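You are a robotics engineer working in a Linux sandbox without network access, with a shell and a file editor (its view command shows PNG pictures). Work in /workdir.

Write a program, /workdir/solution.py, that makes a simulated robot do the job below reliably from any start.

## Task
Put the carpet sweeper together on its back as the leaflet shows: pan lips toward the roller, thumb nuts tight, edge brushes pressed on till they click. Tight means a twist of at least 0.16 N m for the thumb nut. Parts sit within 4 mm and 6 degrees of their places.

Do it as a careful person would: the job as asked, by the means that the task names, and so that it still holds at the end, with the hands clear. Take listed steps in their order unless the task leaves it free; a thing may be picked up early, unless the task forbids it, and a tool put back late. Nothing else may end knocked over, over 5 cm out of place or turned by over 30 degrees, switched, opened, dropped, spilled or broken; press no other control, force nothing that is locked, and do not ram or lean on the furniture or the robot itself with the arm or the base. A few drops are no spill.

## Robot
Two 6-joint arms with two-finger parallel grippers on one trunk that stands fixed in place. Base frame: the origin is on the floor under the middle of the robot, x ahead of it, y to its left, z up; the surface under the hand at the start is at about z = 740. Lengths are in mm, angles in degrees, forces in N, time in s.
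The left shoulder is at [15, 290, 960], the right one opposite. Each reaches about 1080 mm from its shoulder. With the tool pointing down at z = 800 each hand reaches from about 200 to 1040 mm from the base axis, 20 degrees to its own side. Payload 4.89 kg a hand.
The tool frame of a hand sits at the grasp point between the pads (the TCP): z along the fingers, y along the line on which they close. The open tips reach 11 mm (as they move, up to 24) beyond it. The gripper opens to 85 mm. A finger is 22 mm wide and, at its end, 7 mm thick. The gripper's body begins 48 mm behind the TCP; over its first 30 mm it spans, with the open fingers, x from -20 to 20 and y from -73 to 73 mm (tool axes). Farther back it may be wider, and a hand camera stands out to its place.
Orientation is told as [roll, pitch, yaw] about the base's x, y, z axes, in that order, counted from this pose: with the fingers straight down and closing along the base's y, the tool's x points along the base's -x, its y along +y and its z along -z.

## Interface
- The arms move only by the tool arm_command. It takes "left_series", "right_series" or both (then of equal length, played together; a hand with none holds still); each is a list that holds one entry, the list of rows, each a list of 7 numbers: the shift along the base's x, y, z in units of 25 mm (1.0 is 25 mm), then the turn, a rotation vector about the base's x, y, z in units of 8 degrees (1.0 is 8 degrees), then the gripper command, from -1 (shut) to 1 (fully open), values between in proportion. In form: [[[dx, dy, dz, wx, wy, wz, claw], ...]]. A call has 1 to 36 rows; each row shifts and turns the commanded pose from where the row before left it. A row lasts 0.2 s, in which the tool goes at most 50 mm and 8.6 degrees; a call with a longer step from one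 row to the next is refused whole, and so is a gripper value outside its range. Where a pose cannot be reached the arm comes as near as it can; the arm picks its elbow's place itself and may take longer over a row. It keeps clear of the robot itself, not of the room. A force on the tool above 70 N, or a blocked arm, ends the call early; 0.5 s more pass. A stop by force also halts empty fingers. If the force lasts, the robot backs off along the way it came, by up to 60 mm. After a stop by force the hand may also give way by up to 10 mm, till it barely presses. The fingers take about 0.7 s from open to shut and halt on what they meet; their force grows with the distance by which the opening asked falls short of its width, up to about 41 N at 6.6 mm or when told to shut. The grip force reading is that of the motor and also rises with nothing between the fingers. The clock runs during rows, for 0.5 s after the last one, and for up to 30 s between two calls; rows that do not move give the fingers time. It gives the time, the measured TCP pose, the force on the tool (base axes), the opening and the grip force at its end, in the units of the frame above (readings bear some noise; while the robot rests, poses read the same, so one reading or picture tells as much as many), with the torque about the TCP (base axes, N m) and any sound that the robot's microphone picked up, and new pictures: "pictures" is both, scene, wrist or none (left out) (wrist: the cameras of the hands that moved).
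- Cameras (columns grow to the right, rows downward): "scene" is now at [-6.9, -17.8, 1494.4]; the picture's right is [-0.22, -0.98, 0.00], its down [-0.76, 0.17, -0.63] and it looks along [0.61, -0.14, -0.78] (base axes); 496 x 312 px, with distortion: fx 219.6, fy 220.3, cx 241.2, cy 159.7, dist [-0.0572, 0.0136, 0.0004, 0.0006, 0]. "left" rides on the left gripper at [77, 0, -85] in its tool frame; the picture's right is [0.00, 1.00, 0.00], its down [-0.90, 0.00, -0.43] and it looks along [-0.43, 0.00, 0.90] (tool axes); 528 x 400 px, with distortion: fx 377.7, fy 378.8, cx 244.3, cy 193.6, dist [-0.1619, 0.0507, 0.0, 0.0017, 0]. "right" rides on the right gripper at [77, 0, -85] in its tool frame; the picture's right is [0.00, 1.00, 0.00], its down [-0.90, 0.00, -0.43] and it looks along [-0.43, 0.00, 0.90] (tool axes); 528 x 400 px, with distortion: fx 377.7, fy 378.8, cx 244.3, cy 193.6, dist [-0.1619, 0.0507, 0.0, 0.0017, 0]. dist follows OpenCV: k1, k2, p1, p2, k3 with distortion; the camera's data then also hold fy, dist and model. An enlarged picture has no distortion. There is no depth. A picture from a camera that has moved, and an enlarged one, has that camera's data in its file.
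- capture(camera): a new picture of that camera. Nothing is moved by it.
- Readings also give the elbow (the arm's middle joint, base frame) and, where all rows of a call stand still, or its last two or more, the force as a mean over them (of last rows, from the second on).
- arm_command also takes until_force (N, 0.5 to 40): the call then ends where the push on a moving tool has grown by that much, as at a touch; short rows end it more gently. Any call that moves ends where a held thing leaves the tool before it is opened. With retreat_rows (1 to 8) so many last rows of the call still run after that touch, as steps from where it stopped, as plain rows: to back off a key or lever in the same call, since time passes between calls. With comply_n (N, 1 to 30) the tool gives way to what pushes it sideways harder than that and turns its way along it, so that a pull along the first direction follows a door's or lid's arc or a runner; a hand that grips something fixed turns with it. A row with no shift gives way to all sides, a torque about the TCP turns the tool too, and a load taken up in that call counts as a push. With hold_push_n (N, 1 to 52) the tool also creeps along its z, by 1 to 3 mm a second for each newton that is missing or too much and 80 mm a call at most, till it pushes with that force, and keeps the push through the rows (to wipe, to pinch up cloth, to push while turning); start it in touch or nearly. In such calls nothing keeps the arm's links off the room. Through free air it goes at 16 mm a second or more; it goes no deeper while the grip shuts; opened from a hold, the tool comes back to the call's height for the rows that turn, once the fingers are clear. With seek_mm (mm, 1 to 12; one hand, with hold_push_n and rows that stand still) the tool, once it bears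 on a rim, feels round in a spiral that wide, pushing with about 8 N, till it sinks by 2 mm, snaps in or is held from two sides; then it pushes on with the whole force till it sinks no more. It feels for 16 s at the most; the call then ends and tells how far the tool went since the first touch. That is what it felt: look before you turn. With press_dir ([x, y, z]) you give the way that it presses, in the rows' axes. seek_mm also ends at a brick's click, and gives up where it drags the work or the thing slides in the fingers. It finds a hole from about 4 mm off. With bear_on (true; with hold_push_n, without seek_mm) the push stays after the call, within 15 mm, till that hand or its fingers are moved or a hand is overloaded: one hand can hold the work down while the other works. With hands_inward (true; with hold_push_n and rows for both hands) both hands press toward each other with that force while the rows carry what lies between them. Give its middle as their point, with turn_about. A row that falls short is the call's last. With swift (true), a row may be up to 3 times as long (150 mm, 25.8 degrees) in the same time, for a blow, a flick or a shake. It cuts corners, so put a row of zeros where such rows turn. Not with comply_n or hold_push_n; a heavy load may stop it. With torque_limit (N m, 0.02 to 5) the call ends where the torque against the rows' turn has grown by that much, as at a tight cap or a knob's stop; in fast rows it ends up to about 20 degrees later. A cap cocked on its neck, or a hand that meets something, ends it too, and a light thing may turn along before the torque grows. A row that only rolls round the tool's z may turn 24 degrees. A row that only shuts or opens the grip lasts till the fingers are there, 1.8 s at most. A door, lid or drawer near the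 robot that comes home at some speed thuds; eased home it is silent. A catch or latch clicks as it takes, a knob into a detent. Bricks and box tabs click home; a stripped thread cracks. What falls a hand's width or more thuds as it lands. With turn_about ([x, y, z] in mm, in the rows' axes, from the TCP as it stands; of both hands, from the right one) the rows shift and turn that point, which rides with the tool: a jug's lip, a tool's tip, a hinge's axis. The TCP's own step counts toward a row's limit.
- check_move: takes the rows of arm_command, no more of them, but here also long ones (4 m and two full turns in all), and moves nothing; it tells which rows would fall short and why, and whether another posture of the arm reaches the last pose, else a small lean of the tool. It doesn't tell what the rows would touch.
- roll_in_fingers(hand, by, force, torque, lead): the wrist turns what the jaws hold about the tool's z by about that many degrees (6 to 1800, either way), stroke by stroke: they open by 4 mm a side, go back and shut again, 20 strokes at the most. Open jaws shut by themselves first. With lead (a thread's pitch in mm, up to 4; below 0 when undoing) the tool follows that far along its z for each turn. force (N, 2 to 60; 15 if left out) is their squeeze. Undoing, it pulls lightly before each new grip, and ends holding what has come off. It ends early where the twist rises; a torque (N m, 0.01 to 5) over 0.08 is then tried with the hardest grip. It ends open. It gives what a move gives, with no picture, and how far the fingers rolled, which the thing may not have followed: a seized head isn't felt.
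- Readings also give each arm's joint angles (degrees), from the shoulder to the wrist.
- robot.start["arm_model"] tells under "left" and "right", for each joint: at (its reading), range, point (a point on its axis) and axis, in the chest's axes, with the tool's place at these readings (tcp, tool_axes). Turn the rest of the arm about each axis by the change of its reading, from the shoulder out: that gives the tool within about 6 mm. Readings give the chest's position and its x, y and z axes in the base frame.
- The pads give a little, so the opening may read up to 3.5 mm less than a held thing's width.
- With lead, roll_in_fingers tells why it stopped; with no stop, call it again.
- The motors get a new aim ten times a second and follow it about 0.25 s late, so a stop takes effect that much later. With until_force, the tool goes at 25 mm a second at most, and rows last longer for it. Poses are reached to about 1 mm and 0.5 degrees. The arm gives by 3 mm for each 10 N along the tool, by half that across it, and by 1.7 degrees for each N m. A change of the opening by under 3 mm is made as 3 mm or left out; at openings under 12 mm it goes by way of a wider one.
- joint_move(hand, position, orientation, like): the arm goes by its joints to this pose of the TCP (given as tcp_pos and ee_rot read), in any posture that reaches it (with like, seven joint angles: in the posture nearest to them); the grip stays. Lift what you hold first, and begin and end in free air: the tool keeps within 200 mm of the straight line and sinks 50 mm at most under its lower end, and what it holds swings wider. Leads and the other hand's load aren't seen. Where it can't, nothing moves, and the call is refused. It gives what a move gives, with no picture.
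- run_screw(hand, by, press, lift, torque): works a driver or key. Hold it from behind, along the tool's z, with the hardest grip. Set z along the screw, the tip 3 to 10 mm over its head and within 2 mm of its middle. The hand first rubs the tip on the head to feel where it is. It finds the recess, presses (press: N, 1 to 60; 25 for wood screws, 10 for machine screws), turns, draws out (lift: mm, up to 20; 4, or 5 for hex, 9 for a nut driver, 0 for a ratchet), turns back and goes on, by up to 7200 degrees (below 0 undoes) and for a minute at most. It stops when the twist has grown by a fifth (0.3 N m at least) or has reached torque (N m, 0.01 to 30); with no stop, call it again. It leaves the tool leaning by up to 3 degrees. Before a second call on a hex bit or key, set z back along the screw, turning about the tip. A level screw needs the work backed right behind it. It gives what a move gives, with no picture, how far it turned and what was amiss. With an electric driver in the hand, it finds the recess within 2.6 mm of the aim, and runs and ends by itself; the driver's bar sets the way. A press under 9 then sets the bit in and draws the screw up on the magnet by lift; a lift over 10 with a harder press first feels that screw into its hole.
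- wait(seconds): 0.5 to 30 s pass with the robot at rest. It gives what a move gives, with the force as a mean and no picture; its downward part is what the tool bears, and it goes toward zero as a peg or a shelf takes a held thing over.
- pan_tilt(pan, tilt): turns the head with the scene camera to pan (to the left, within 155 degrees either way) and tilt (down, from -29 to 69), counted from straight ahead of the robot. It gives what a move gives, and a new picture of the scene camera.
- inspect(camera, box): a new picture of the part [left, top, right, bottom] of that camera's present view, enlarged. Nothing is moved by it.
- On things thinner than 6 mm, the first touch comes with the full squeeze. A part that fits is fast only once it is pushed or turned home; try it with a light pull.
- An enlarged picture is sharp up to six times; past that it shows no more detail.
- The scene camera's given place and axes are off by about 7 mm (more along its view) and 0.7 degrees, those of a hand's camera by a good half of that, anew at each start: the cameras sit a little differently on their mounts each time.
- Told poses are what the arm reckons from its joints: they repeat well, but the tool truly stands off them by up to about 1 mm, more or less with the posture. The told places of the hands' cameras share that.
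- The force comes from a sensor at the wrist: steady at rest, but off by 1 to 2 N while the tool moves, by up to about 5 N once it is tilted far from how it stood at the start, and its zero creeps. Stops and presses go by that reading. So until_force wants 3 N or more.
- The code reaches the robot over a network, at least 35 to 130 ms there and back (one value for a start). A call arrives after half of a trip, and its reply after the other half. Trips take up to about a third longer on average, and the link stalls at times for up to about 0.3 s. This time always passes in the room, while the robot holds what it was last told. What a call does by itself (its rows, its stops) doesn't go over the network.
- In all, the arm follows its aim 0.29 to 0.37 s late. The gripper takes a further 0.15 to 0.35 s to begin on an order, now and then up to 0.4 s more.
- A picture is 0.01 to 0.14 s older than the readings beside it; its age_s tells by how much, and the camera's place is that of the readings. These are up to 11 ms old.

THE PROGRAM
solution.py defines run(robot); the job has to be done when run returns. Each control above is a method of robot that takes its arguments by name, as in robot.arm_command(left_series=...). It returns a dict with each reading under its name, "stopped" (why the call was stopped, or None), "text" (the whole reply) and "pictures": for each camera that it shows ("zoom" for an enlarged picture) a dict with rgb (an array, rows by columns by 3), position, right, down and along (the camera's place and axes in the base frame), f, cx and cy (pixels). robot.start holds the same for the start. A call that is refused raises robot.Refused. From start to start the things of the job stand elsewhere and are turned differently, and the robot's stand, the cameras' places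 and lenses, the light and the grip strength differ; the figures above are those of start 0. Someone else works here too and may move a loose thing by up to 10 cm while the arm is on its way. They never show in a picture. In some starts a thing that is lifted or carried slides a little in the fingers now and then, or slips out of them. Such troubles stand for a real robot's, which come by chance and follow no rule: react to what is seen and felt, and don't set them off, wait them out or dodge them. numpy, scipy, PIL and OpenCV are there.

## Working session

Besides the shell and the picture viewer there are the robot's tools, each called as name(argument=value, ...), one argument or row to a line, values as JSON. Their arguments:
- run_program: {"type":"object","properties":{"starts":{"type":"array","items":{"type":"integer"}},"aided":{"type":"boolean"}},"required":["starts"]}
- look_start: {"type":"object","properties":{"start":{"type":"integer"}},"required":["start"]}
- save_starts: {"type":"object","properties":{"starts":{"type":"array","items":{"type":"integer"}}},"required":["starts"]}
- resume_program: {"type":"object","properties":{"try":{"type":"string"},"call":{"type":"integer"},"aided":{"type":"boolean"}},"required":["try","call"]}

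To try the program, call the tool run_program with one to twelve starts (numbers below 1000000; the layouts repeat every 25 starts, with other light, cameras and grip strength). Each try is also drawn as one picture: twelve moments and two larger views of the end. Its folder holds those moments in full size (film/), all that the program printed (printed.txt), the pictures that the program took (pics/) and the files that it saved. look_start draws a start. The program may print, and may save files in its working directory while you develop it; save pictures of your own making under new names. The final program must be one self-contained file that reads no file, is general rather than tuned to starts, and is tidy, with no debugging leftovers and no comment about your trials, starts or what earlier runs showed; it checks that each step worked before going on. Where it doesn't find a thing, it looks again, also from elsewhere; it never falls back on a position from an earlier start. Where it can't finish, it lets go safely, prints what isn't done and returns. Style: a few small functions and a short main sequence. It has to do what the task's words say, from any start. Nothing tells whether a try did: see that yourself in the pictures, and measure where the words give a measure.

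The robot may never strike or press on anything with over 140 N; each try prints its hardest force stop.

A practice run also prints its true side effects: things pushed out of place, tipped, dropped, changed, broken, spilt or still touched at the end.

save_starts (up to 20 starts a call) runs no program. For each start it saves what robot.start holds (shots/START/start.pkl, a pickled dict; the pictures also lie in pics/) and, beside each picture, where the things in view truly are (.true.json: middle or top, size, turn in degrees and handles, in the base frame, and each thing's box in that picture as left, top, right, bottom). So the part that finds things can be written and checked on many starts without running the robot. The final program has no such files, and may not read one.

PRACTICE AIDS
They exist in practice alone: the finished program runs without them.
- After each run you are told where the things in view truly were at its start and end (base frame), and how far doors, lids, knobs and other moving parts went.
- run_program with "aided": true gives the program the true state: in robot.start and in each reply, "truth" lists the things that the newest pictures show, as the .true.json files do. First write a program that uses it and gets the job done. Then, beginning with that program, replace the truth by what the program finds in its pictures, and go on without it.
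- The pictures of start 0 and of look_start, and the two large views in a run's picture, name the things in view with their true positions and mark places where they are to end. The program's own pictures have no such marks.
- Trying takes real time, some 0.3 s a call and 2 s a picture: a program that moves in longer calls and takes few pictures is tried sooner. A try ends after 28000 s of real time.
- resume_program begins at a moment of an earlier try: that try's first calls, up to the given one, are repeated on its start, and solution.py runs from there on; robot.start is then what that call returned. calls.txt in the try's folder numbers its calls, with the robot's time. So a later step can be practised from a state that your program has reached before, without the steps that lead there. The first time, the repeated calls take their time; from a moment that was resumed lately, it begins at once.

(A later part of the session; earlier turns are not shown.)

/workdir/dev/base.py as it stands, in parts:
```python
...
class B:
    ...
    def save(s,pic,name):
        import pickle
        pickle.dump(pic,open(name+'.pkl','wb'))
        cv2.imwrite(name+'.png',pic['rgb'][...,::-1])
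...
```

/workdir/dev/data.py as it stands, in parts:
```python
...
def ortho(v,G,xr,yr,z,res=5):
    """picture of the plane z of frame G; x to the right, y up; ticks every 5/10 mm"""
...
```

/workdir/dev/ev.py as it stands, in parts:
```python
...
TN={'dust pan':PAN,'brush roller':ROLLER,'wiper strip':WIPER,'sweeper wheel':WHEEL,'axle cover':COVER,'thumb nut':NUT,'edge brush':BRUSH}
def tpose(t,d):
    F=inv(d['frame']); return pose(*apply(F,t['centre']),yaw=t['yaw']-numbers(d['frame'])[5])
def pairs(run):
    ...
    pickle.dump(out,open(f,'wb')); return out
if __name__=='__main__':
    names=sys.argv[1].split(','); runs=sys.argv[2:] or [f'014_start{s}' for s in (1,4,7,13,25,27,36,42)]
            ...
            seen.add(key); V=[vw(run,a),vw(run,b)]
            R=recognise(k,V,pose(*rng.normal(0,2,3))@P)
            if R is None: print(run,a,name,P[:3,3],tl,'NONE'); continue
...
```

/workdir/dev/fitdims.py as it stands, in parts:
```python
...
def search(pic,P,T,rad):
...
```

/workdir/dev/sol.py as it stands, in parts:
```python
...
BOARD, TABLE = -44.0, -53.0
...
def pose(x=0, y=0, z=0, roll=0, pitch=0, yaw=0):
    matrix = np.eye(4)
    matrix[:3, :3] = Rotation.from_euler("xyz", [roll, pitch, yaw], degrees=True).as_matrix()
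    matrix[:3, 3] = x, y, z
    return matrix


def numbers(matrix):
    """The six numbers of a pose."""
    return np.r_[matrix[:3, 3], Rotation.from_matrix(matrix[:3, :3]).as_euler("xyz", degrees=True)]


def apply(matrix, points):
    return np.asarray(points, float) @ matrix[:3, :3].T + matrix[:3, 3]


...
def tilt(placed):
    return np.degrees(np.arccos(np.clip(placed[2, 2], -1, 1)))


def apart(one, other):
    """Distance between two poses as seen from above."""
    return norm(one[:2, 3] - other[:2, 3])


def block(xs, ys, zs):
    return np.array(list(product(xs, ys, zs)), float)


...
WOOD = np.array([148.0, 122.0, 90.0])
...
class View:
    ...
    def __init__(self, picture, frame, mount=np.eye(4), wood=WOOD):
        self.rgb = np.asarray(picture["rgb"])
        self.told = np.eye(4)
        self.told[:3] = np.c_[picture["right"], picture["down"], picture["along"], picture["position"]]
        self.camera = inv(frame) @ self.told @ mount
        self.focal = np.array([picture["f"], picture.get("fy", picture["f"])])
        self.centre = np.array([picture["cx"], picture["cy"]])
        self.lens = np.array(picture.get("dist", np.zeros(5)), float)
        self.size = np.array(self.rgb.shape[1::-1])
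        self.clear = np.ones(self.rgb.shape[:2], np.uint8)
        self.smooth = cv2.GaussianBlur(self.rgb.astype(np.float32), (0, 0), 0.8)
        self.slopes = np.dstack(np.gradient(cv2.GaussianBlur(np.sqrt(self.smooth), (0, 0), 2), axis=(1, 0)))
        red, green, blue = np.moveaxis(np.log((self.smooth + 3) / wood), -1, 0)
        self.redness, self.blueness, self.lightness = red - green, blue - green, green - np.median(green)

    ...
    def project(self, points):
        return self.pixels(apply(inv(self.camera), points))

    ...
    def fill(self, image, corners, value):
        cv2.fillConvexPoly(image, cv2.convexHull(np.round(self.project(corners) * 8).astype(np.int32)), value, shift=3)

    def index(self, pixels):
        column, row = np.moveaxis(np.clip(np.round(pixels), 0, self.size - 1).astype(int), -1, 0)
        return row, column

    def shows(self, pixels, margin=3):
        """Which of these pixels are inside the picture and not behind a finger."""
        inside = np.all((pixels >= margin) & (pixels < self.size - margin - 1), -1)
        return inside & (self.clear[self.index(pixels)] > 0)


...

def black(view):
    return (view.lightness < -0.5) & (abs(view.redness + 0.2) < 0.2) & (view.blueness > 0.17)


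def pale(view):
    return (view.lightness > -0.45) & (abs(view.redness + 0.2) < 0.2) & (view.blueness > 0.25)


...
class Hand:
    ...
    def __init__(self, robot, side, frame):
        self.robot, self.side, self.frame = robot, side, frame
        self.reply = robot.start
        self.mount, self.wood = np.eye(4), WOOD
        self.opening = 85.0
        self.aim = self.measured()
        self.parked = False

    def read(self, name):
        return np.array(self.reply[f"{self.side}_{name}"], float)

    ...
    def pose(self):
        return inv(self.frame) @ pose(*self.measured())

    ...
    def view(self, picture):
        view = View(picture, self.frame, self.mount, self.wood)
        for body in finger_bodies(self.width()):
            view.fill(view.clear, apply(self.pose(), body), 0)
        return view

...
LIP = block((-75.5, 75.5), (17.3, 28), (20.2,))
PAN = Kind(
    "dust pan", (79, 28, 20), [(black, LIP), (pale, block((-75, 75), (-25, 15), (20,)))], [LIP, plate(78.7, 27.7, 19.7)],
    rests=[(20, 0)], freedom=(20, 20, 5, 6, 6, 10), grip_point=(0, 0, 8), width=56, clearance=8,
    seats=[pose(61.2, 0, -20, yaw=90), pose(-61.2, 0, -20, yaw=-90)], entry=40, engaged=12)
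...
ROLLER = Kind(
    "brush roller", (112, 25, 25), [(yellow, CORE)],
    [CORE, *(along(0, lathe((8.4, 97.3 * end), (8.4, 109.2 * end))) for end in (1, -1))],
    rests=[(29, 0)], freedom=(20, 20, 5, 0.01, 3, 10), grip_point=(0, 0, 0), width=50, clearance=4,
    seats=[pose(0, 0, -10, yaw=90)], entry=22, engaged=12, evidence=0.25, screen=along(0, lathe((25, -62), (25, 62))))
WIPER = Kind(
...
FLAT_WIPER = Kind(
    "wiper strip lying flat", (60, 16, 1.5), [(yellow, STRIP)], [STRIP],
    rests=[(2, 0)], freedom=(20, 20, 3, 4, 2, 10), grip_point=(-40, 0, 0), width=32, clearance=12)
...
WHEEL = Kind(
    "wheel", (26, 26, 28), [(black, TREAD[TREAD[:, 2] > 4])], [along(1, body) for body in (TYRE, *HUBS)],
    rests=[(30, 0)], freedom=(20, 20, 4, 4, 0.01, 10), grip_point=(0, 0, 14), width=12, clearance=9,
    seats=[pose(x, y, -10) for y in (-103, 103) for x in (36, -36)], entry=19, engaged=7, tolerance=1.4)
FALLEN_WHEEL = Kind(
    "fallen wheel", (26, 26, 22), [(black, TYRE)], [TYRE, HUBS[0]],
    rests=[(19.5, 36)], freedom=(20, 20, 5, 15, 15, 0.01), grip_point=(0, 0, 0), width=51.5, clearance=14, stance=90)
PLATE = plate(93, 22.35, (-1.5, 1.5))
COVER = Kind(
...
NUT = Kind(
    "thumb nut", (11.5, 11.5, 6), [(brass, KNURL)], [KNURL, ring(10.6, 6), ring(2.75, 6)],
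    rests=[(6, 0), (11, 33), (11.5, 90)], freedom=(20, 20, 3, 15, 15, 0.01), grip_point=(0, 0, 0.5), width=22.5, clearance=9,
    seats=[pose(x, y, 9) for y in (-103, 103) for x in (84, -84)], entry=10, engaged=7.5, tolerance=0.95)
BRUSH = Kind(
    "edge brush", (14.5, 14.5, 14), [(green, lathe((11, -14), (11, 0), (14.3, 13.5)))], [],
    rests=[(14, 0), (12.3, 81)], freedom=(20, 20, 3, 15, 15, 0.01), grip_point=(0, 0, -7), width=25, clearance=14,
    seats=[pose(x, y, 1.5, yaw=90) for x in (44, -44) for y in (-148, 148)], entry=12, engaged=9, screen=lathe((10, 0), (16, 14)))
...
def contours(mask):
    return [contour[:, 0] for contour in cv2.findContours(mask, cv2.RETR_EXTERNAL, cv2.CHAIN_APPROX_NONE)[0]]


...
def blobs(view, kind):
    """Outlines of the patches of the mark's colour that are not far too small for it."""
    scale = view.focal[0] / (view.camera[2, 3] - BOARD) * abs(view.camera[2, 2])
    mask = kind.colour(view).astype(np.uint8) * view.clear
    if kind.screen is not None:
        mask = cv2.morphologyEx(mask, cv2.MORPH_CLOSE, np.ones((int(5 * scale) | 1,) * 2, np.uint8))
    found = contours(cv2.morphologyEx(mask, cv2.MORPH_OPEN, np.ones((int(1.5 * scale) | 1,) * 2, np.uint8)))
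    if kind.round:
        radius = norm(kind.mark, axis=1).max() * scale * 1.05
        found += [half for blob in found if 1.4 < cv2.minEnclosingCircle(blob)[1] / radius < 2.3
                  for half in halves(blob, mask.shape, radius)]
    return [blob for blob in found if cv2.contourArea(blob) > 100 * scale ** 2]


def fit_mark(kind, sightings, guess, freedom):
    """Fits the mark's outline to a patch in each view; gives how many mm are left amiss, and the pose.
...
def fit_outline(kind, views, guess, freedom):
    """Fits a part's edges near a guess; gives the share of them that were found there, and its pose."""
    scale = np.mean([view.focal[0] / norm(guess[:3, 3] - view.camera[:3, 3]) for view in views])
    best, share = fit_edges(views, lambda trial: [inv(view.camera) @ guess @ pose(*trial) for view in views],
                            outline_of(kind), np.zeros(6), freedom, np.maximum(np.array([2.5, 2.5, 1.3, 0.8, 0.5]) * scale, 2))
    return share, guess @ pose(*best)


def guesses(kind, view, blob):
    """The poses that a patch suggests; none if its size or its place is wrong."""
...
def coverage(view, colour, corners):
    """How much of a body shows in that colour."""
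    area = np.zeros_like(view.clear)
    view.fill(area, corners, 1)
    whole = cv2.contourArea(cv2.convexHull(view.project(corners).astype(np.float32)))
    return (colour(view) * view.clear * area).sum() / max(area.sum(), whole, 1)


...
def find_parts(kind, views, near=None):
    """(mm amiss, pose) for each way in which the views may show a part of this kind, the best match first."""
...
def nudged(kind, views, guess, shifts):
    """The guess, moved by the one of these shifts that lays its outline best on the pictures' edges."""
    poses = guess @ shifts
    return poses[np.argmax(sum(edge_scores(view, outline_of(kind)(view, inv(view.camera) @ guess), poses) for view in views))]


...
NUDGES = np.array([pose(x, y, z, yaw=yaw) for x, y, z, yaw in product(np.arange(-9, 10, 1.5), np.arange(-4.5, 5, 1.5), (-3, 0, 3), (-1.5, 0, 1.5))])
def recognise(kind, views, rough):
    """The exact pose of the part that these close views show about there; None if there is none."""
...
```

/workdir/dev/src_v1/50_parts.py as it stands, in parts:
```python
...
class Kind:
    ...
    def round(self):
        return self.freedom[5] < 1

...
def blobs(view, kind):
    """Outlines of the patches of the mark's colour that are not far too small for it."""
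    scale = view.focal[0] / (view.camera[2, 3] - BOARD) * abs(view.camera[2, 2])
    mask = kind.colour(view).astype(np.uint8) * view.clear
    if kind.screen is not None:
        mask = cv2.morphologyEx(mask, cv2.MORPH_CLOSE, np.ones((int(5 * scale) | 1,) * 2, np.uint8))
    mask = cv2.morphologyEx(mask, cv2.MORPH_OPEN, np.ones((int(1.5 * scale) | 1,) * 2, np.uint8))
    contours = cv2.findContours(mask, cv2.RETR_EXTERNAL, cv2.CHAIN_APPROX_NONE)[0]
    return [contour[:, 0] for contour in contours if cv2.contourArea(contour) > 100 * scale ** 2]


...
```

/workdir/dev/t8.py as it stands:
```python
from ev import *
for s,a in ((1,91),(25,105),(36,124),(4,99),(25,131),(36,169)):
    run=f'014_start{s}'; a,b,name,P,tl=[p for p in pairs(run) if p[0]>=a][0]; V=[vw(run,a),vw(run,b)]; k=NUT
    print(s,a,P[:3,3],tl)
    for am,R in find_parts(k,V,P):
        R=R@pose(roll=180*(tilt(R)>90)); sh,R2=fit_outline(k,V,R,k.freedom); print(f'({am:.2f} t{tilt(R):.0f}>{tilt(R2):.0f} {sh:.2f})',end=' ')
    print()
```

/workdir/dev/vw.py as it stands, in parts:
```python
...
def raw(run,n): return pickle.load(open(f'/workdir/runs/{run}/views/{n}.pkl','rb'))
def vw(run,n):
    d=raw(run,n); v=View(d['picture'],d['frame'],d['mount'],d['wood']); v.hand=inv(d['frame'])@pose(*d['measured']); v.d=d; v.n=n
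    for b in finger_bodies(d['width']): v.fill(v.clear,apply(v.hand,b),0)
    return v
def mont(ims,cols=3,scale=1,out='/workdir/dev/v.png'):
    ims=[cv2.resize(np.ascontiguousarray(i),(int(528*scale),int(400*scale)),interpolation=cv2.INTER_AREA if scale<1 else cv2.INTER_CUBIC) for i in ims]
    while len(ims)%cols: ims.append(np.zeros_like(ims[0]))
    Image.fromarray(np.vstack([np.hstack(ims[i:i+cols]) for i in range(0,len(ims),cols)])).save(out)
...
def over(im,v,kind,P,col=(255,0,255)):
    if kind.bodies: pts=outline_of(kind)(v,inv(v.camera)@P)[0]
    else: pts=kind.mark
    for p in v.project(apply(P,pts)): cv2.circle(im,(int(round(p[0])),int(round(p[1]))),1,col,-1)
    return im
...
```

```bash
cd /workdir; sed -i 's/np.array(\[2.5, 2.5, 1.3, 0.8, 0.5\])/np.array([2.5, 2.5, 1.3, 0.8])/' dev/src/50_parts.py; cat dev/src/[1-5]*.py > dev/sol.py; cd dev; python3 t8.py; cat > t9.py <<'E'
from ev import *
E=collections.defaultdict(list)
for s in (1,4,7,13,25,27,36,42):
    run=f'014_start{s}'
    for a,b,name,P,tl in pairs(run):
        k=TN[name]; seat=min(k.seats,key=lambda q:apart(q,P))
        if apart(seat,P)<5 and k.bodies:
            V=[vw(run,a),vw(run,b)]; sh,R=fit_outline(k,V,seat@pose(z=5*(k is NUT)),k.freedom)
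            E[name].append((sh,norm(R[:3,3]-seat[:3,3]-[0,0,5*(k is NUT)]),tilt(R),min(max(coverage(v,c,apply(R,co)) for v in V) for c,co in k.faces)))
for n,e in E.items(): e=np.array(e); print(n,len(e),'share',np.sort(e[:,0])[:3].round(2).tolist(),np.median(e[:,0]).round(2),'dist',np.sort(e[:,1])[-3:],'tilt',np.sort(e[:,2])[-3:],'cover',np.sort(e[:,3])[:3].round(2).tolist())
E
python3 t9.py
```

```text
1 91 [-235.8  274.   -42.8] 31
(0.29 t23>36 0.44) (0.29 t23>35 0.45) (0.36 t34>30 0.61) (0.37 t38>29 0.62) (0.38 t1>30 0.66) (0.39 t32>29 0.61) (0.39 t27>31 0.65) (0.45 t60>72 0.39) (0.45 t60>72 0.38) (0.48 t2>28 0.59) (0.49 t60>30 0.65) (0.49 t60>30 0.65) 
25 105 [-234.7  199.3  -42.8] 36
(0.30 t22>29 0.36) (0.31 t16>23 0.34) (0.32 t21>23 0.33) (0.38 t37>36 0.73) (0.39 t30>28 0.45) (0.40 t43>36 0.67) (0.41 t29>33 0.40) (0.46 t61>36 0.73) (0.46 t61>36 0.73) (0.47 t59>37 0.74) (0.47 t59>37 0.74) (0.47 t16>22 0.35) (0.64 t39>34 0.61) (0.64 t39>34 0.61) 
36 124 [-233.6  193.5  -41.6] 34
(0.27 t22>32 0.42) (0.30 t12>29 0.38) (0.32 t21>23 0.39) (0.33 t37>35 0.73) (0.36 t31>33 0.70) (0.37 t40>34 0.75) (0.40 t28>32 0.45) (0.43 t61>35 0.73) (0.43 t61>35 0.73) (0.45 t3>31 0.63) (0.46 t58>35 0.76) (0.46 t58>35 0.76) (0.60 t39>33 0.68) (0.60 t39>33 0.68) 
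4 99 [  83.9 -102.3   14. ] 0
(0.33 t27>10 0.49) (0.36 t27>15 0.48) (0.43 t25>32 0.37) (0.45 t26>29 0.37) (0.45 t29>13 0.43) (0.47 t29>12 0.51) (0.53 t25>12 0.48) (0.53 t66>63 0.44) (0.53 t66>62 0.43) (0.54 t65>68 0.36) (0.54 t65>68 0.36) (0.69 t33>18 0.43) (0.69 t33>18 0.43) (0.94 t61>57 0.45) (0.94 t61>57 0.45) 
25 131 [-187.   157.3  -33.1] 90
(0.18 t3>1 0.72) (0.29 t14>1 0.71) (0.30 t90>89 0.74) (0.30 t90>89 0.74) (0.30 t47>53 0.40) (0.30 t9>1 0.74) (0.32 t44>50 0.45) (0.32 t90>91 0.85) (0.32 t90>91 0.85) (0.40 t59>62 0.48) (0.40 t59>62 0.48) (0.41 t59>60 0.47) (0.41 t59>60 0.47) (0.42 t28>1 0.72) (0.42 t29>1 0.73) (0.60 t43>50 0.41) (0.60 t43>50 0.41) 
36 172 [-191.3  149.6  -37.6] 0
(0.12 t2>1 0.70) (0.31 t8>1 0.69) (0.32 t7>1 0.70) (0.35 t40>15 0.52) (0.37 t41>51 0.42) (0.39 t61>63 0.48) (0.39 t61>63 0.48) (0.39 t61>63 0.46) (0.39 t61>63 0.46) (0.44 t29>1 0.70) (0.44 t28>1 0.71) 
dust pan 16 share [0.62, 0.63, 0.66] 0.69 dist [1.1 1.6 1.7] tilt [1.6 1.6 1.6] cover [0.32, 0.37, 0.39]
brush roller 5 share [0.46, 0.5, 0.51] 0.51 dist [0.8 1.  1.7] tilt [0.2 0.3 0.3] cover [0.79, 0.8, 0.85]
wiper strip 8 share [0.63, 0.68, 0.72] 0.73 dist [1.7 1.8 2.3] tilt [2.9 3.  3.2] cover [0.82, 0.82, 0.83]
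sweeper wheel 31 share [0.49, 0.5, 0.5] 0.54 dist [1.4 1.5 1.6] tilt [0.4 0.4 0.4] cover [0.52, 0.55, 0.58]
axle cover 16 share [0.58, 0.58, 0.59] 0.69 dist [1.1 1.3 1.4] tilt [1.3 1.6 1.7] cover [0.78, 0.78, 0.78]
thumb nut 24 share [0.6, 0.62, 0.62] 0.7 dist [1.  1.1 1.1] tilt [1.2 1.5 1.7] cover [0.82, 0.82, 0.82]
```

```bash
cd /workdir/dev; cat > t10.py <<'E'
from ev import *
def pix(v,corners):
    a=np.zeros_like(v.clear); v.fill(a,corners,1); a=cv2.erode(a*v.clear,np.ones((3,3),np.uint8))>0
    L=np.log((v.smooth[...,1]+3)/v.d['wood'][1]); return np.c_[L[a],v.lightness[a],v.redness[a],v.blueness[a]]
S=collections.defaultdict(list)
for s in (1,4,7,13,25,27,36,42):
    run=f'014_start{s}'
    for a,b,name,P,tl in pairs(run):
        k=TN[name]; V=[vw(run,a),vw(run,b)]; on=abs(P[0,3])<100 and abs(P[1,3])<130
        if k is PAN:
            sh,R=max([fit_outline(k,V,P@pose(yaw=y),k.freedom) for y in(0,180)],key=first)
            if sh>.55:
                for v in V: S['lip',on].append(pix(v,apply(R,LIP*[.97,1,1]))); S['top',on].append(pix(v,apply(R,k.faces[1][1])))
        if k is WHEEL:
            sh,R=fit_outline(k,V,P,k.freedom)
            for v in V: S['tyre',on].append(pix(v,apply(R,k.mark)))
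    for n in range(15,20):
        v=vw(run,n); px=v.project(block(np.arange(-225,110,4),np.arange(-390,390,4),(BOARD,))); i=v.index(px[v.shows(px)])
        m=(abs(v.redness[i])<.12)&(abs(v.blueness[i])<.15)
        S['wood',0].append(np.c_[np.log((v.smooth[...,1]+3)/v.d['wood'][1])[i],v.lightness[i],v.redness[i],v.blueness[i]][m])
np.set_printoptions(precision=2)
for k,l in S.items():
    lo=np.array([np.percentile(x,15,0) for x in l]); hi=np.array([np.percentile(x,85,0) for x in l])
    print(k,len(l),'min p15',lo.min(0),'med p15',np.median(lo,0),'med p85',np.median(hi,0),'max p85',hi.max(0))
E
python3 t10.py
```

```text
('lip', np.False_) 36 min p15 [-1.89 -1.79 -0.27  0.31] med p15 [-1.45 -1.35 -0.23  0.34] med p85 [-1.01 -0.92 -0.18  0.41] max p85 [ 0.08  0.3  -0.14  0.44]
('top', np.False_) 36 min p15 [-1.59 -1.38 -0.3   0.32] med p15 [-0.12 -0.02 -0.26  0.34] med p85 [ 0.25  0.37 -0.21  0.41] max p85 [ 0.65  0.69 -0.19  0.44]
('lip', np.True_) 32 min p15 [-1.48 -1.   -0.25  0.3 ] med p15 [-1.31 -0.64 -0.21  0.33] med p85 [-0.9  -0.26 -0.16  0.37] max p85 [-0.77 -0.13 -0.12  0.42]
('top', np.True_) 32 min p15 [-0.1   0.38 -0.25  0.29] med p15 [-0.01  0.69 -0.22  0.31] med p85 [ 0.35  1.06 -0.2   0.34] max p85 [ 0.47  1.18 -0.18  0.38]
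('tyre', np.False_) 64 min p15 [-1.86 -1.59 -0.24 -0.08] med p15 [-1.45 -1.21 -0.2  -0.02] med p85 [-0.07  0.16 -0.02  0.27] max p85 [0.23 0.4  0.03 0.38]
('tyre', np.True_) 62 min p15 [-2.6  -2.01 -0.24  0.07] med p15 [-2.09 -1.46 -0.2   0.12] med p85 [-0.25  0.45  0.99  0.28] max p85 [0.19 0.69 1.2  0.4 ]
('wood', 0) 40 min p15 [-0.51 -0.34 -0.06 -0.14] med p15 [-0.29 -0.25 -0.02 -0.04] med p85 [0.11 0.21 0.03 0.04] max p85 [0.33 1.01 0.07 0.1 ]
```

```bash
cd /workdir; sed -i 's/blue - green, green - np.median(green)/blue - green, green/' dev/src/20_view.py; cat dev/src/[1-5]*.py > dev/sol.py; cd dev; cat > sv.py <<'E'
"""offline test of the survey on the first survey of some runs"""
from ev import *
def survey_views(run):
    out=[]
    for n in range(13,45):
        d=raw(run,n); H=inv(d['frame'])@pose(*d['measured'])
        if abs(H[2,3]-230)<12 and 'dist' in d['picture'] and norm(d['wood']-WOOD)>1e-6: out.append(n)
        if len(out)==5: return out
if __name__=='__main__':
    runs=sys.argv[1:] or [f'014_start{s}' for s in (1,4,7,13,25,27,36,42)]; E=collections.defaultdict(list); t0=time.time()
    for run in runs:
        V=[vw(run,n) for n in survey_views(run)]; T={}
        for v in V:
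            for t in v.d['truth']:
                P=tpose(t,v.d)
                if not any(apart(P,q)<8 for q in T.get(t['name'],[])): T.setdefault(t['name'],[]).append(P)
        line=run[4:]
        for name,k in [*TN.items(),('fw',FALLEN_WHEEL),('flat',FLAT_WIPER)]:
            found=sorted([(am+apart(P,v.camera)/300,P) for v in V for am,P in find_parts(k,[v])],key=first); L=[]
            for _,P in found:
                if all(apart(P,o)>(21 if k.round else 30) for o in L): L.append(P)
            miss=[np.round(q[:3,3]) for q in T.get(name,[]) if not any(apart(q,P)<20 for P in L)]
            extra=[np.round(P[:3,3]) for P in L if not any(apart(q,P)<20 for q in T.get(name,[]))]
            E[name]+=[P[:3,3]-q[:3,3] for P in L for q in T.get(name,[]) if apart(q,P)<20]
            if miss: line+=f' | {name} MISS {miss}'
            if extra and not(k is BRUSH and len(L)==4): line+=f' | {name} +{extra}'
            if k is BRUSH and len(L)<4: line+=' | BRUSHES '+str(len(L))
        print(line.replace('array','').replace('.','').replace(' ]',']').replace('([','(').replace('])',')'))
    for n,e in E.items():
        if e: print(n,len(e),'mean',np.mean(e,0),'max',np.abs(e).max(0))
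    print(time.time()-t0)
E
python3 sv.py; python3 ev.py pan,roller,strip,wheel,cover
```

```text
start1 | brush roller MISS [(-107, -295,  -14)] | thumb nut +[( -96, -247,  -33)] | fw +[( -9, 364, -29), (-119, -327,  -24), ( -9, 258, -27), ( 81, 364, -28), ( 81, 257, -29), (-111, -356,  -43), ( -64, -236,   27), ( -69, -481,  -54), (111, 262, -44), (-41, 225,  20), ( -38, -263,   -9)]
start4 | sweeper wheel +[(-124, -246,  -19), ( 57, 319, -14)] | thumb nut +[( -95, -246,  -33)] | fw +[(-123, -324,  -19), ( -8, 365, -33), ( -7, 257, -33), ( 83, 365, -34), ( -67, -482,  -55), ( 132, -308,   -6), (-106, -358,  -54), ( 81, 257, -29), ( 15, 264, -42), ( -66, -233,   28), (108, 262, -42), ( 156, -313,  -21), (-113, -264,  -38), ( -51, -248,    9), (108, 376, -42), (-41, 227,  18)]
start7 | fw +[(-119, -339,  -24), ( -9, 258, -27), ( -8, 365, -29), ( -84, -457,  -37), ( 84, 367, -35), ( 81, 258, -29), ( -63, -476,  -47), ( 14, 264, -42), (106, 374, -41), (108, 264, -38), (-40, 227,  19)]
start13 | thumb nut +[( -94, -256,  -33), ( -95, -290,  -33)] | edge brush +[(-182,   -6,  -31), (  40, -247,  -31), (  68, -246,  -48)] | fw +[( -8, 366, -32), ( -9, 258, -29), ( 124, -294,  -16), ( 153, -280,  -17), ( 85, 367, -37), ( -53, -245,   12), ( 81, 257, -29), ( 12, 263, -39), ( -70, -480,  -53), (-150, -316,   41), ( -34, -264,  -14), (110, 375, -45), (-39, 227,  17)]
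start25 | sweeper wheel +[(  30, -310,   -9), (-126, -251,  -15)] | thumb nut +[( -95, -247,  -33), ( -93, -271,  -37)] | fw +[(  32, -311,  -15), ( -9, 365, -30), ( 85, 367, -38), (  1, 261, -28), (-117, -267,  -29), ( -55, -242,   15), ( -76, -481,  -55), (114, 263, -45), (-41, 226,  19)]
start27 | fw +[( -9, 365, -30), ( -9, 257, -27), (-118, -340,  -25), ( 84, 366, -36), ( 139, -339,  -20), ( 82, 257, -31), ( 16, 263, -43), ( -69, -479,  -51), (103, 262, -37), (108, 374, -43), (-36, 230,  14)]
start36 | sweeper wheel +[(-128, -250,  -14)] | thumb nut +[( -94, -257,  -33)] | fw +[(-117, -340,  -26), ( -8, 365, -32), ( 82, 257, -30), ( 85, 366, -37), ( -67, -474,  -55), ( -54, -245,   12), (  2, 261, -29), (108, 262, -43), ( -35, -264,  -13), (106, 373, -42), ( 165, -382,  -16), (-37, 230,  13)]
start42 | thumb nut +[( -95, -249,  -33)] | fw +[( -9, 365, -29), (-119, -339,  -26), ( -82, -478,  -50), ( 79, 364, -28), (  1, 261, -29), (  26, -285,   -7), (109, 264, -43), (-40, 227,  18), (-18, 251, -10)]
dust pan 16 mean [ 2.9 -0.6 -4.2] max [9.5 2.4 9.1]
brush roller 7 mean [ 2.  -0.8 -1.6] max [3.2 1.1 3. ]
wiper strip 8 mean [-0.  -0.7 -4. ] max [1.4 1.6 6.5]
sweeper wheel 32 mean [-0.9 -0.9 -2. ] max [7.4 2.6 5.8]
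axle cover 16 mean [ 2.6  0.6 -4.8] max [4.2 1.3 6.1]
thumb nut 32 mean [-0.3 -0.1  3.9] max [2.4 2.1 9.3]
edge brush 16 mean [-0.  -0.4 -1. ] max [ 4.5  2.  10.9]
30.661378622055054
014_start1 49 sweeper wheel [-13.  260.3 -13.1] 11 NONE
014_start1 55 sweeper wheel [ 72.3 260.5 -13.1] 11 NONE
014_start13 44 sweeper wheel [-11.5 259.6 -11.8] 11 NONE
014_start25 57 sweeper wheel [-11.  259.3 -13.1] 11 NONE
014_start27 71 sweeper wheel [-13.  259.8 -12.8] 11 NONE
014_start27 77 sweeper wheel [ 71.8 260.6 -12.8] 11 NONE
014_start36 20 dust pan [ 199.7 -361.1  -27.8] 10 NONE
dust pan 17 mean [-0.3 -0.3 -0.6  0.9] sd [0.5 0.7 0.7 0.9]
brush roller 6 mean [ 0.2  0.2 -0.6  0.1] sd [0.4 0.5 0.5 0.1]
wiper strip 8 mean [-0.2  0.2 -0.8  0.6] sd [0.5 0.4 0.7 0.1]
sweeper wheel 26 mean [ 0.3  0.1 -0.1  0.1] sd [0.4 0.4 0.7 0.1]
axle cover 15 mean [0.1 0.2 0.4 0.3] sd [0.6 0.3 0.7 0.2]
9.068642854690552
```

```bash
cd /workdir/dev; cat > t8.py <<'E'
from sv import *
ims=[]
for s,a in ((1,49),(13,44),(27,77),(36,20)):
    run=f'014_start{s}'; a,b,name,P,tl=[p for p in pairs(run) if p[0]>=a][0]; V=[vw(run,a),vw(run,b)]; k=TN[name]
    print(s,a,P[:3,3],tl,[round(x[0],2) for x in find_parts(k,V,P)],[[round(x[0],2) for x in find_parts(k,[v],P)] for v in V])
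    sh,R=fit_outline(k,V,nudged(k,V,P,NUDGES),k.freedom); print('  ',sh,numbers(R),[[round(coverage(v,c,apply(R,co)),2) for c,co in k.faces] for v in V])
    for v in V:
        im=tag(v); cv2.drawContours(im,[x[:,None] for x in blobs(v,k)],-1,(0,255,0),1); over(im,v,k,R); ims.append(im)
mont(ims,4,.75)
k=ROLLER
for n in survey_views('014_start1')[3:]:
    v=vw('014_start1',n)
    for blob in blobs(v,k):
        for st in guesses(k,v,blob):
            am,R=fit_mark(k,[(v,blob)],st,k.freedom); print(n,numbers(R),am,coverage(v,yellow,apply(R,k.mark)))
E
python3 t8.py
```

```text
1 49 [-13.  260.3 -13.1] 11 [] [[], []]
   0.22276029055690072 [-18.4 260.2 -16.9   0.4   0.  -89.9] [[np.float64(0.63)], [np.float64(0.57)]]
13 44 [-11.5 259.6 -11.8] 11 [] [[], []]
   0.2408256880733945 [-15.8 255.8 -14.8  -0.9  -0.  -86.1] [[np.float64(0.48)], [np.float64(0.54)]]
27 77 [ 71.8 260.6 -12.8] 11 [] [[], []]
   0.20689655172413793 [ 67.1 259.8 -18.1  -1.3  -0.  -87.4] [[np.float64(0.67)], [np.float64(0.54)]]
36 20 [ 199.7 -361.1  -27.8] 10 [] [[], []]
   0.367601246105919 [ 197.5 -362.7  -29.4   -6.6    0.2 -136.8] [[np.float64(0.0), np.float64(0.74)], [np.float64(0.0), np.float64(0.79)]]
18 [-105.  -296.1  -14.3    0.     1.7   89.4] 2.376165827794139 0.8552287581699346
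18 [-175.4 -315.8  -60.8    0.   -25.3   98. ] 2.9944728515490278 0.39352989352989354
```

View /workdir/dev/v.png

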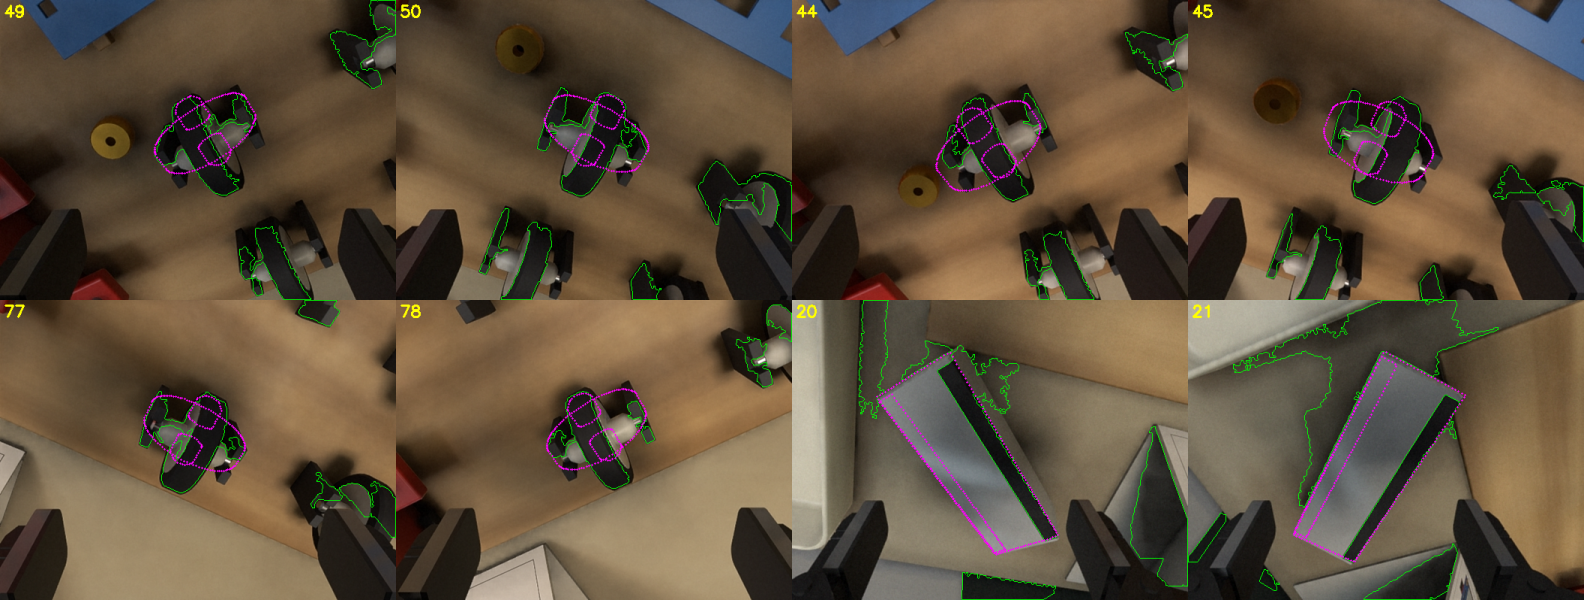

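```bash
cd /workdir; python3 - <<'E'
def sub(f,a,b):
    s=open(f).read(); assert s.count(a)==1,(f,a,s.count(a)); open(f,'w').write(s.replace(a,b))
sub('dev/src/20_view.py','''    return (view.lightness < -0.5) & (abs(view.redness + 0.2) < 0.2) & (view.blueness > 0.17)
''','''    """In grades, since gloss breaks up the darkest patches and shadows join on to the lighter ones."""
    return np.digitize(-view.lightness, (0.5, 0.85, 1.2)) * ((abs(view.redness + 0.2) < 0.2) & (view.blueness > 0.17))
''')
P='dev/src/50_parts.py'
sub(P,'''    found = contours(cv2.morphologyEx(mask, cv2.MORPH_OPEN, np.ones((int(1.5 * scale) | 1,) * 2, np.uint8)))
''','''    mask = cv2.morphologyEx(mask, cv2.MORPH_OPEN, np.ones((int(1.5 * scale) | 1,) * 2, np.uint8))
    found = [blob for grade in range(mask.max()) for blob in contours(np.uint8(mask > grade))]
''')
sub(P,'(colour(view) * view.clear * area)','((colour(view) > 0) * view.clear * area)')
sub(P,'engaged=12, evidence=0.25, screen','engaged=12, evidence=0.3, tolerance=3.2,\n    screen')
sub(P,'entry=10, engaged=7.5, tolerance=0.95','entry=10, engaged=7.5, evidence=0.5, tolerance=0.95')
sub(P,'width=51.5, clearance=14, stance=90','width=51.5, clearance=14,\n    tolerance=1.4, stance=90')
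sub('dev/ev.py',"R=recognise(k,V,pose(*rng.normal(0,2,3))@P)","R=recognise(k,V,pose(*rng.normal(0,2,3))@P@pose(yaw=90*(k is WHEEL)+180*(k is PAN)))")
E
cat dev/src/[1-5]*.py > dev/sol.py; cd dev; python3 sv.py | sed 's/| fw.*//'; python3 ev.py pan,roller,strip,wheel,cover
```

```text
start1 | dust pan +[( 131, -320,  -30), (-127, -452,  -33)] | thumb nut +[( -96, -247,  -33)] 
start4 | dust pan +[( -67, -301,  -22), (-127, -444,  -31)] | sweeper wheel +[(-124, -246,  -19), ( 57, 319, -14)] | thumb nut +[( -95, -246,  -33)] 
start7 | dust pan +[(-126, -444,  -35)] 
start13 | dust pan +[(-120, -474,  -35)] | thumb nut +[( -94, -256,  -33), ( -95, -290,  -33)] | edge brush +[(-182,   -6,  -31), (  40, -247,  -31), (  68, -246,  -48)] 
start25 | dust pan +[(-122, -468,  -35)] | sweeper wheel +[(  30, -310,   -9), (-125, -251,  -15)] | thumb nut +[( -95, -247,  -33), ( -93, -271,  -37)] 
start27 | dust pan +[(-111, -444,  -31)] 
start36 | dust pan +[( 178, -330,  -35), (-120, -473,  -34)] | sweeper wheel +[(-128, -250,  -14)] | thumb nut +[( -94, -257,  -33)] 
start42 | dust pan +[(-122, -472,  -34)] | thumb nut +[( -95, -249,  -33)] 
dust pan 16 mean [ 2.9 -0.6 -4.5] max [9.5 2.4 9.1]
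brush roller 8 mean [ 2.  -0.9 -1.5] max [3.2 1.6 3. ]
wiper strip 8 mean [-0.  -0.7 -4. ] max [1.4 1.6 6.5]
sweeper wheel 32 mean [-0.3 -0.6 -2.3] max [2.7 2.3 4.8]
axle cover 16 mean [ 2.6  0.6 -4.8] max [4.2 1.3 6.1]
thumb nut 32 mean [-0.3 -0.1  3.9] max [2.4 2.1 9.3]
edge brush 16 mean [-0.  -0.4 -1. ] max [ 4.5  2.  10.9]
50.41778206825256
dust pan 18 mean [-0.3 -0.2 -0.7  0.6] sd [0.5 0.6 0.8 1.4]
brush roller 6 mean [ 0.2  0.2 -0.6  0.1] sd [0.4 0.5 0.5 0.1]
wiper strip 8 mean [-0.2  0.2 -0.8  0.6] sd [0.5 0.4 0.7 0.1]
sweeper wheel 32 mean [ 0.2  0.1 -0.2  0.1] sd [0.4 0.4 0.7 0.1]
axle cover 15 mean [0.1 0.2 0.4 0.3] sd [0.6 0.3 0.7 0.2]
18.466578722000122
```

```bash
cd /workdir; python3 - <<'E'
def sub(f,a,b):
    s=open(f).read(); assert s.count(a)==1,(f,a,s.count(a)); open(f,'w').write(s.replace(a,b))
V='dev/src/20_view.py'
sub(V,'''def black(view):''','''def neutral(view):
    return (abs(view.redness + 0.2) < 0.2) & (abs(view.blueness - 0.4) < 0.23)


def black(view):''')
sub(V,'* ((abs(view.redness + 0.2) < 0.2) & (view.blueness > 0.17))','* neutral(view)')
sub(V,'(view.lightness > -0.45) & (abs(view.redness + 0.2) < 0.2) & (view.blueness > 0.25)','neutral(view) & (view.lightness > -0.45) & (view.blueness > 0.25)')
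E
cat dev/src/[1-5]*.py > dev/sol.py; cd dev; cat > ih.py <<'E'
"""in-hand views: errors of nominal and fitted pose in hand axes"""
from ev import *
import re
def inhand(run):
    out=[]; L=open(f'/workdir/runs/{run}/log.txt').read().split('\n')
    for l in L:
        if 'choose -> Plan' in l or 'examine -> Plan' in l: g=np.array(re.search(r'grasp\[([^\]]*)\]',l).group(1).split(),float)
        m=re.search(r'over seat v (\d+)',l)
        if m: out.append((int(m.group(1)),pose(*g)))
    return out
def cases(runs):
    for run in runs:
        for n,g in inhand(run):
            v=vw(run,n); G=v.hand@inv(g); t=min(v.d['truth'],key=lambda t:norm(tpose(t,v.d)[:3,3]-G[:3,3])); T=tpose(t,v.d)
            if norm(T[:3,3]-G[:3,3])<15: yield run,n,TN[t['name']],v,inv(g),T,t['tilt']
if __name__=='__main__':
    E=collections.defaultdict(list)
    for run,n,k,v,held,T,tl in cases([f'014_start{s}' for s in (1,4,7,13,25,27,36,42)]):
        G=v.hand@held; spin=pose(yaw=-numbers(held)[5]) if k.round else np.eye(4); R3=v.hand[:3,:3].T
        sh,R=fit_outline(k,[v],G@spin,np.minimum(k.freedom,(4,1,3,.5,4,.5)))
        e0=R3@(G[:3,3]-T[:3,3]); e1=R3@(R[:3,3]-T[:3,3]); p=numbers(inv(v.hand)@R@pose(yaw=-numbers(inv(v.hand)@R)[5]))[4]
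        if norm(e0)>3 or sh<.5: print(run[4:],n,k.name,'nom',e0,'fit',e1,round(p,1),'true tilt',tl,round(sh,2))
        else: E[k.name].append(np.r_[e0,e1,p])
    for n,e in E.items(): print(n,len(e),'mean',np.mean(e,0),'sd',np.std(e,0))
E
python3 ih.py; cat > t11.py <<'E'
from ev import *
import data
ims=[]
for run,n,y in (('014_start4',113,284),('014_start4',114,284),('014_start27',120,8),('014_start27',121,8)):
    v=vw(run,n); ims.append(data.ortho(v,np.eye(4),(-255,-215),(y-20,y+20),-44,res=8))
Image.fromarray(np.hstack(ims)).save('v.png')
E
python3 t11.py
```

```text
start1 23 dust pan nom [0.8 0.4 3.1] fit [-0.3  0.6 -0.1] 0.2 true tilt 0 0.7
start1 40 brush roller nom [ 0.6  0.3 -0. ] fit [-1.3 -0.2 -1.4] 1.7 true tilt 12 0.47
start1 58 wheel nom [0.1 0.  5.5] fit [ 0.   0.2 -0.4] -0.0 true tilt 13 0.77
start1 70 wheel nom [ 0.3 -0.6  4. ] fit [-0.3 -0.7  1.5] -0.0 true tilt 13 0.67
start1 76 axle cover nom [1.4 0.2 3.8] fit [0.3 0.3 0.3] 4.6 true tilt 5 0.49
start4 86 axle cover nom [ 0.2 -0.4  0.9] fit [-0.  -1.   0.8] -0.1 true tilt 1 0.47
start7 45 brush roller nom [ 0.1 -0.3 -0.7] fit [-0.2 -0.   1.7] -0.9 true tilt 12 0.37
start13 77 axle cover nom [-0.4 -0.5 -0.7] fit [ 0.3 -0.3  0. ] 0.3 true tilt 0 0.46
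start25 90 axle cover nom [-0.2  0.4  2.3] fit [0.4 0.1 1.8] 0.3 true tilt 0 0.43
start27 112 axle cover nom [ 1.1 -0.6  0.5] fit [ 0.4 -0.9  0.2] 0.1 true tilt 0 0.48
start36 23 dust pan nom [-0.3 -0.1 -3. ] fit [-2.7  0.7 -2.2] 0.9 true tilt 3 0.66
start36 43 brush roller nom [ 1.2 -0.1 -2.3] fit [ 2.1 -0.2 -2.5] 2.0 true tilt 12 0.37
start42 35 brush roller nom [-1.4 -0.   0.5] fit [-3.7  0.3 -0.3] 1.1 true tilt 12 0.31
dust pan 14 mean [ 0.  -0.  -0.6 -0.7  0.  -0.6  1. ] sd [0.8 0.6 0.8 0.7 0.6 0.5 3.2]
wiper strip 8 mean [ 0.1 -0.1 -0.7 -0.4  0.2  0.2  0. ] sd [0.8 0.2 0.9 2.1 0.4 3.6 1.3]
wheel 30 mean [ 0.2 -0.2 -0.2  0.1  0.   0.5  4. ] sd [0.7 0.4 0.8 0.6 0.5 0.7 7.2]
axle cover 11 mean [ 0.  -0.1  0.2 -0.1 -0.1  0.3  0.1] sd [0.6 0.6 0.8 0.4 0.6 0.6 0.2]
thumb nut 24 mean [ 0.2  0.  -0.1 -0.5  0.3  0.5  1. ] sd [0.7 0.5 0.9 0.6 0.6 0.7 0.4]
brush roller 4 mean [-0.7  0.3 -1.1 -1.8  0.6 -2.2  0.6] sd [0.8 0.4 0.6 0.9 0.7 2.2 0.3]
```

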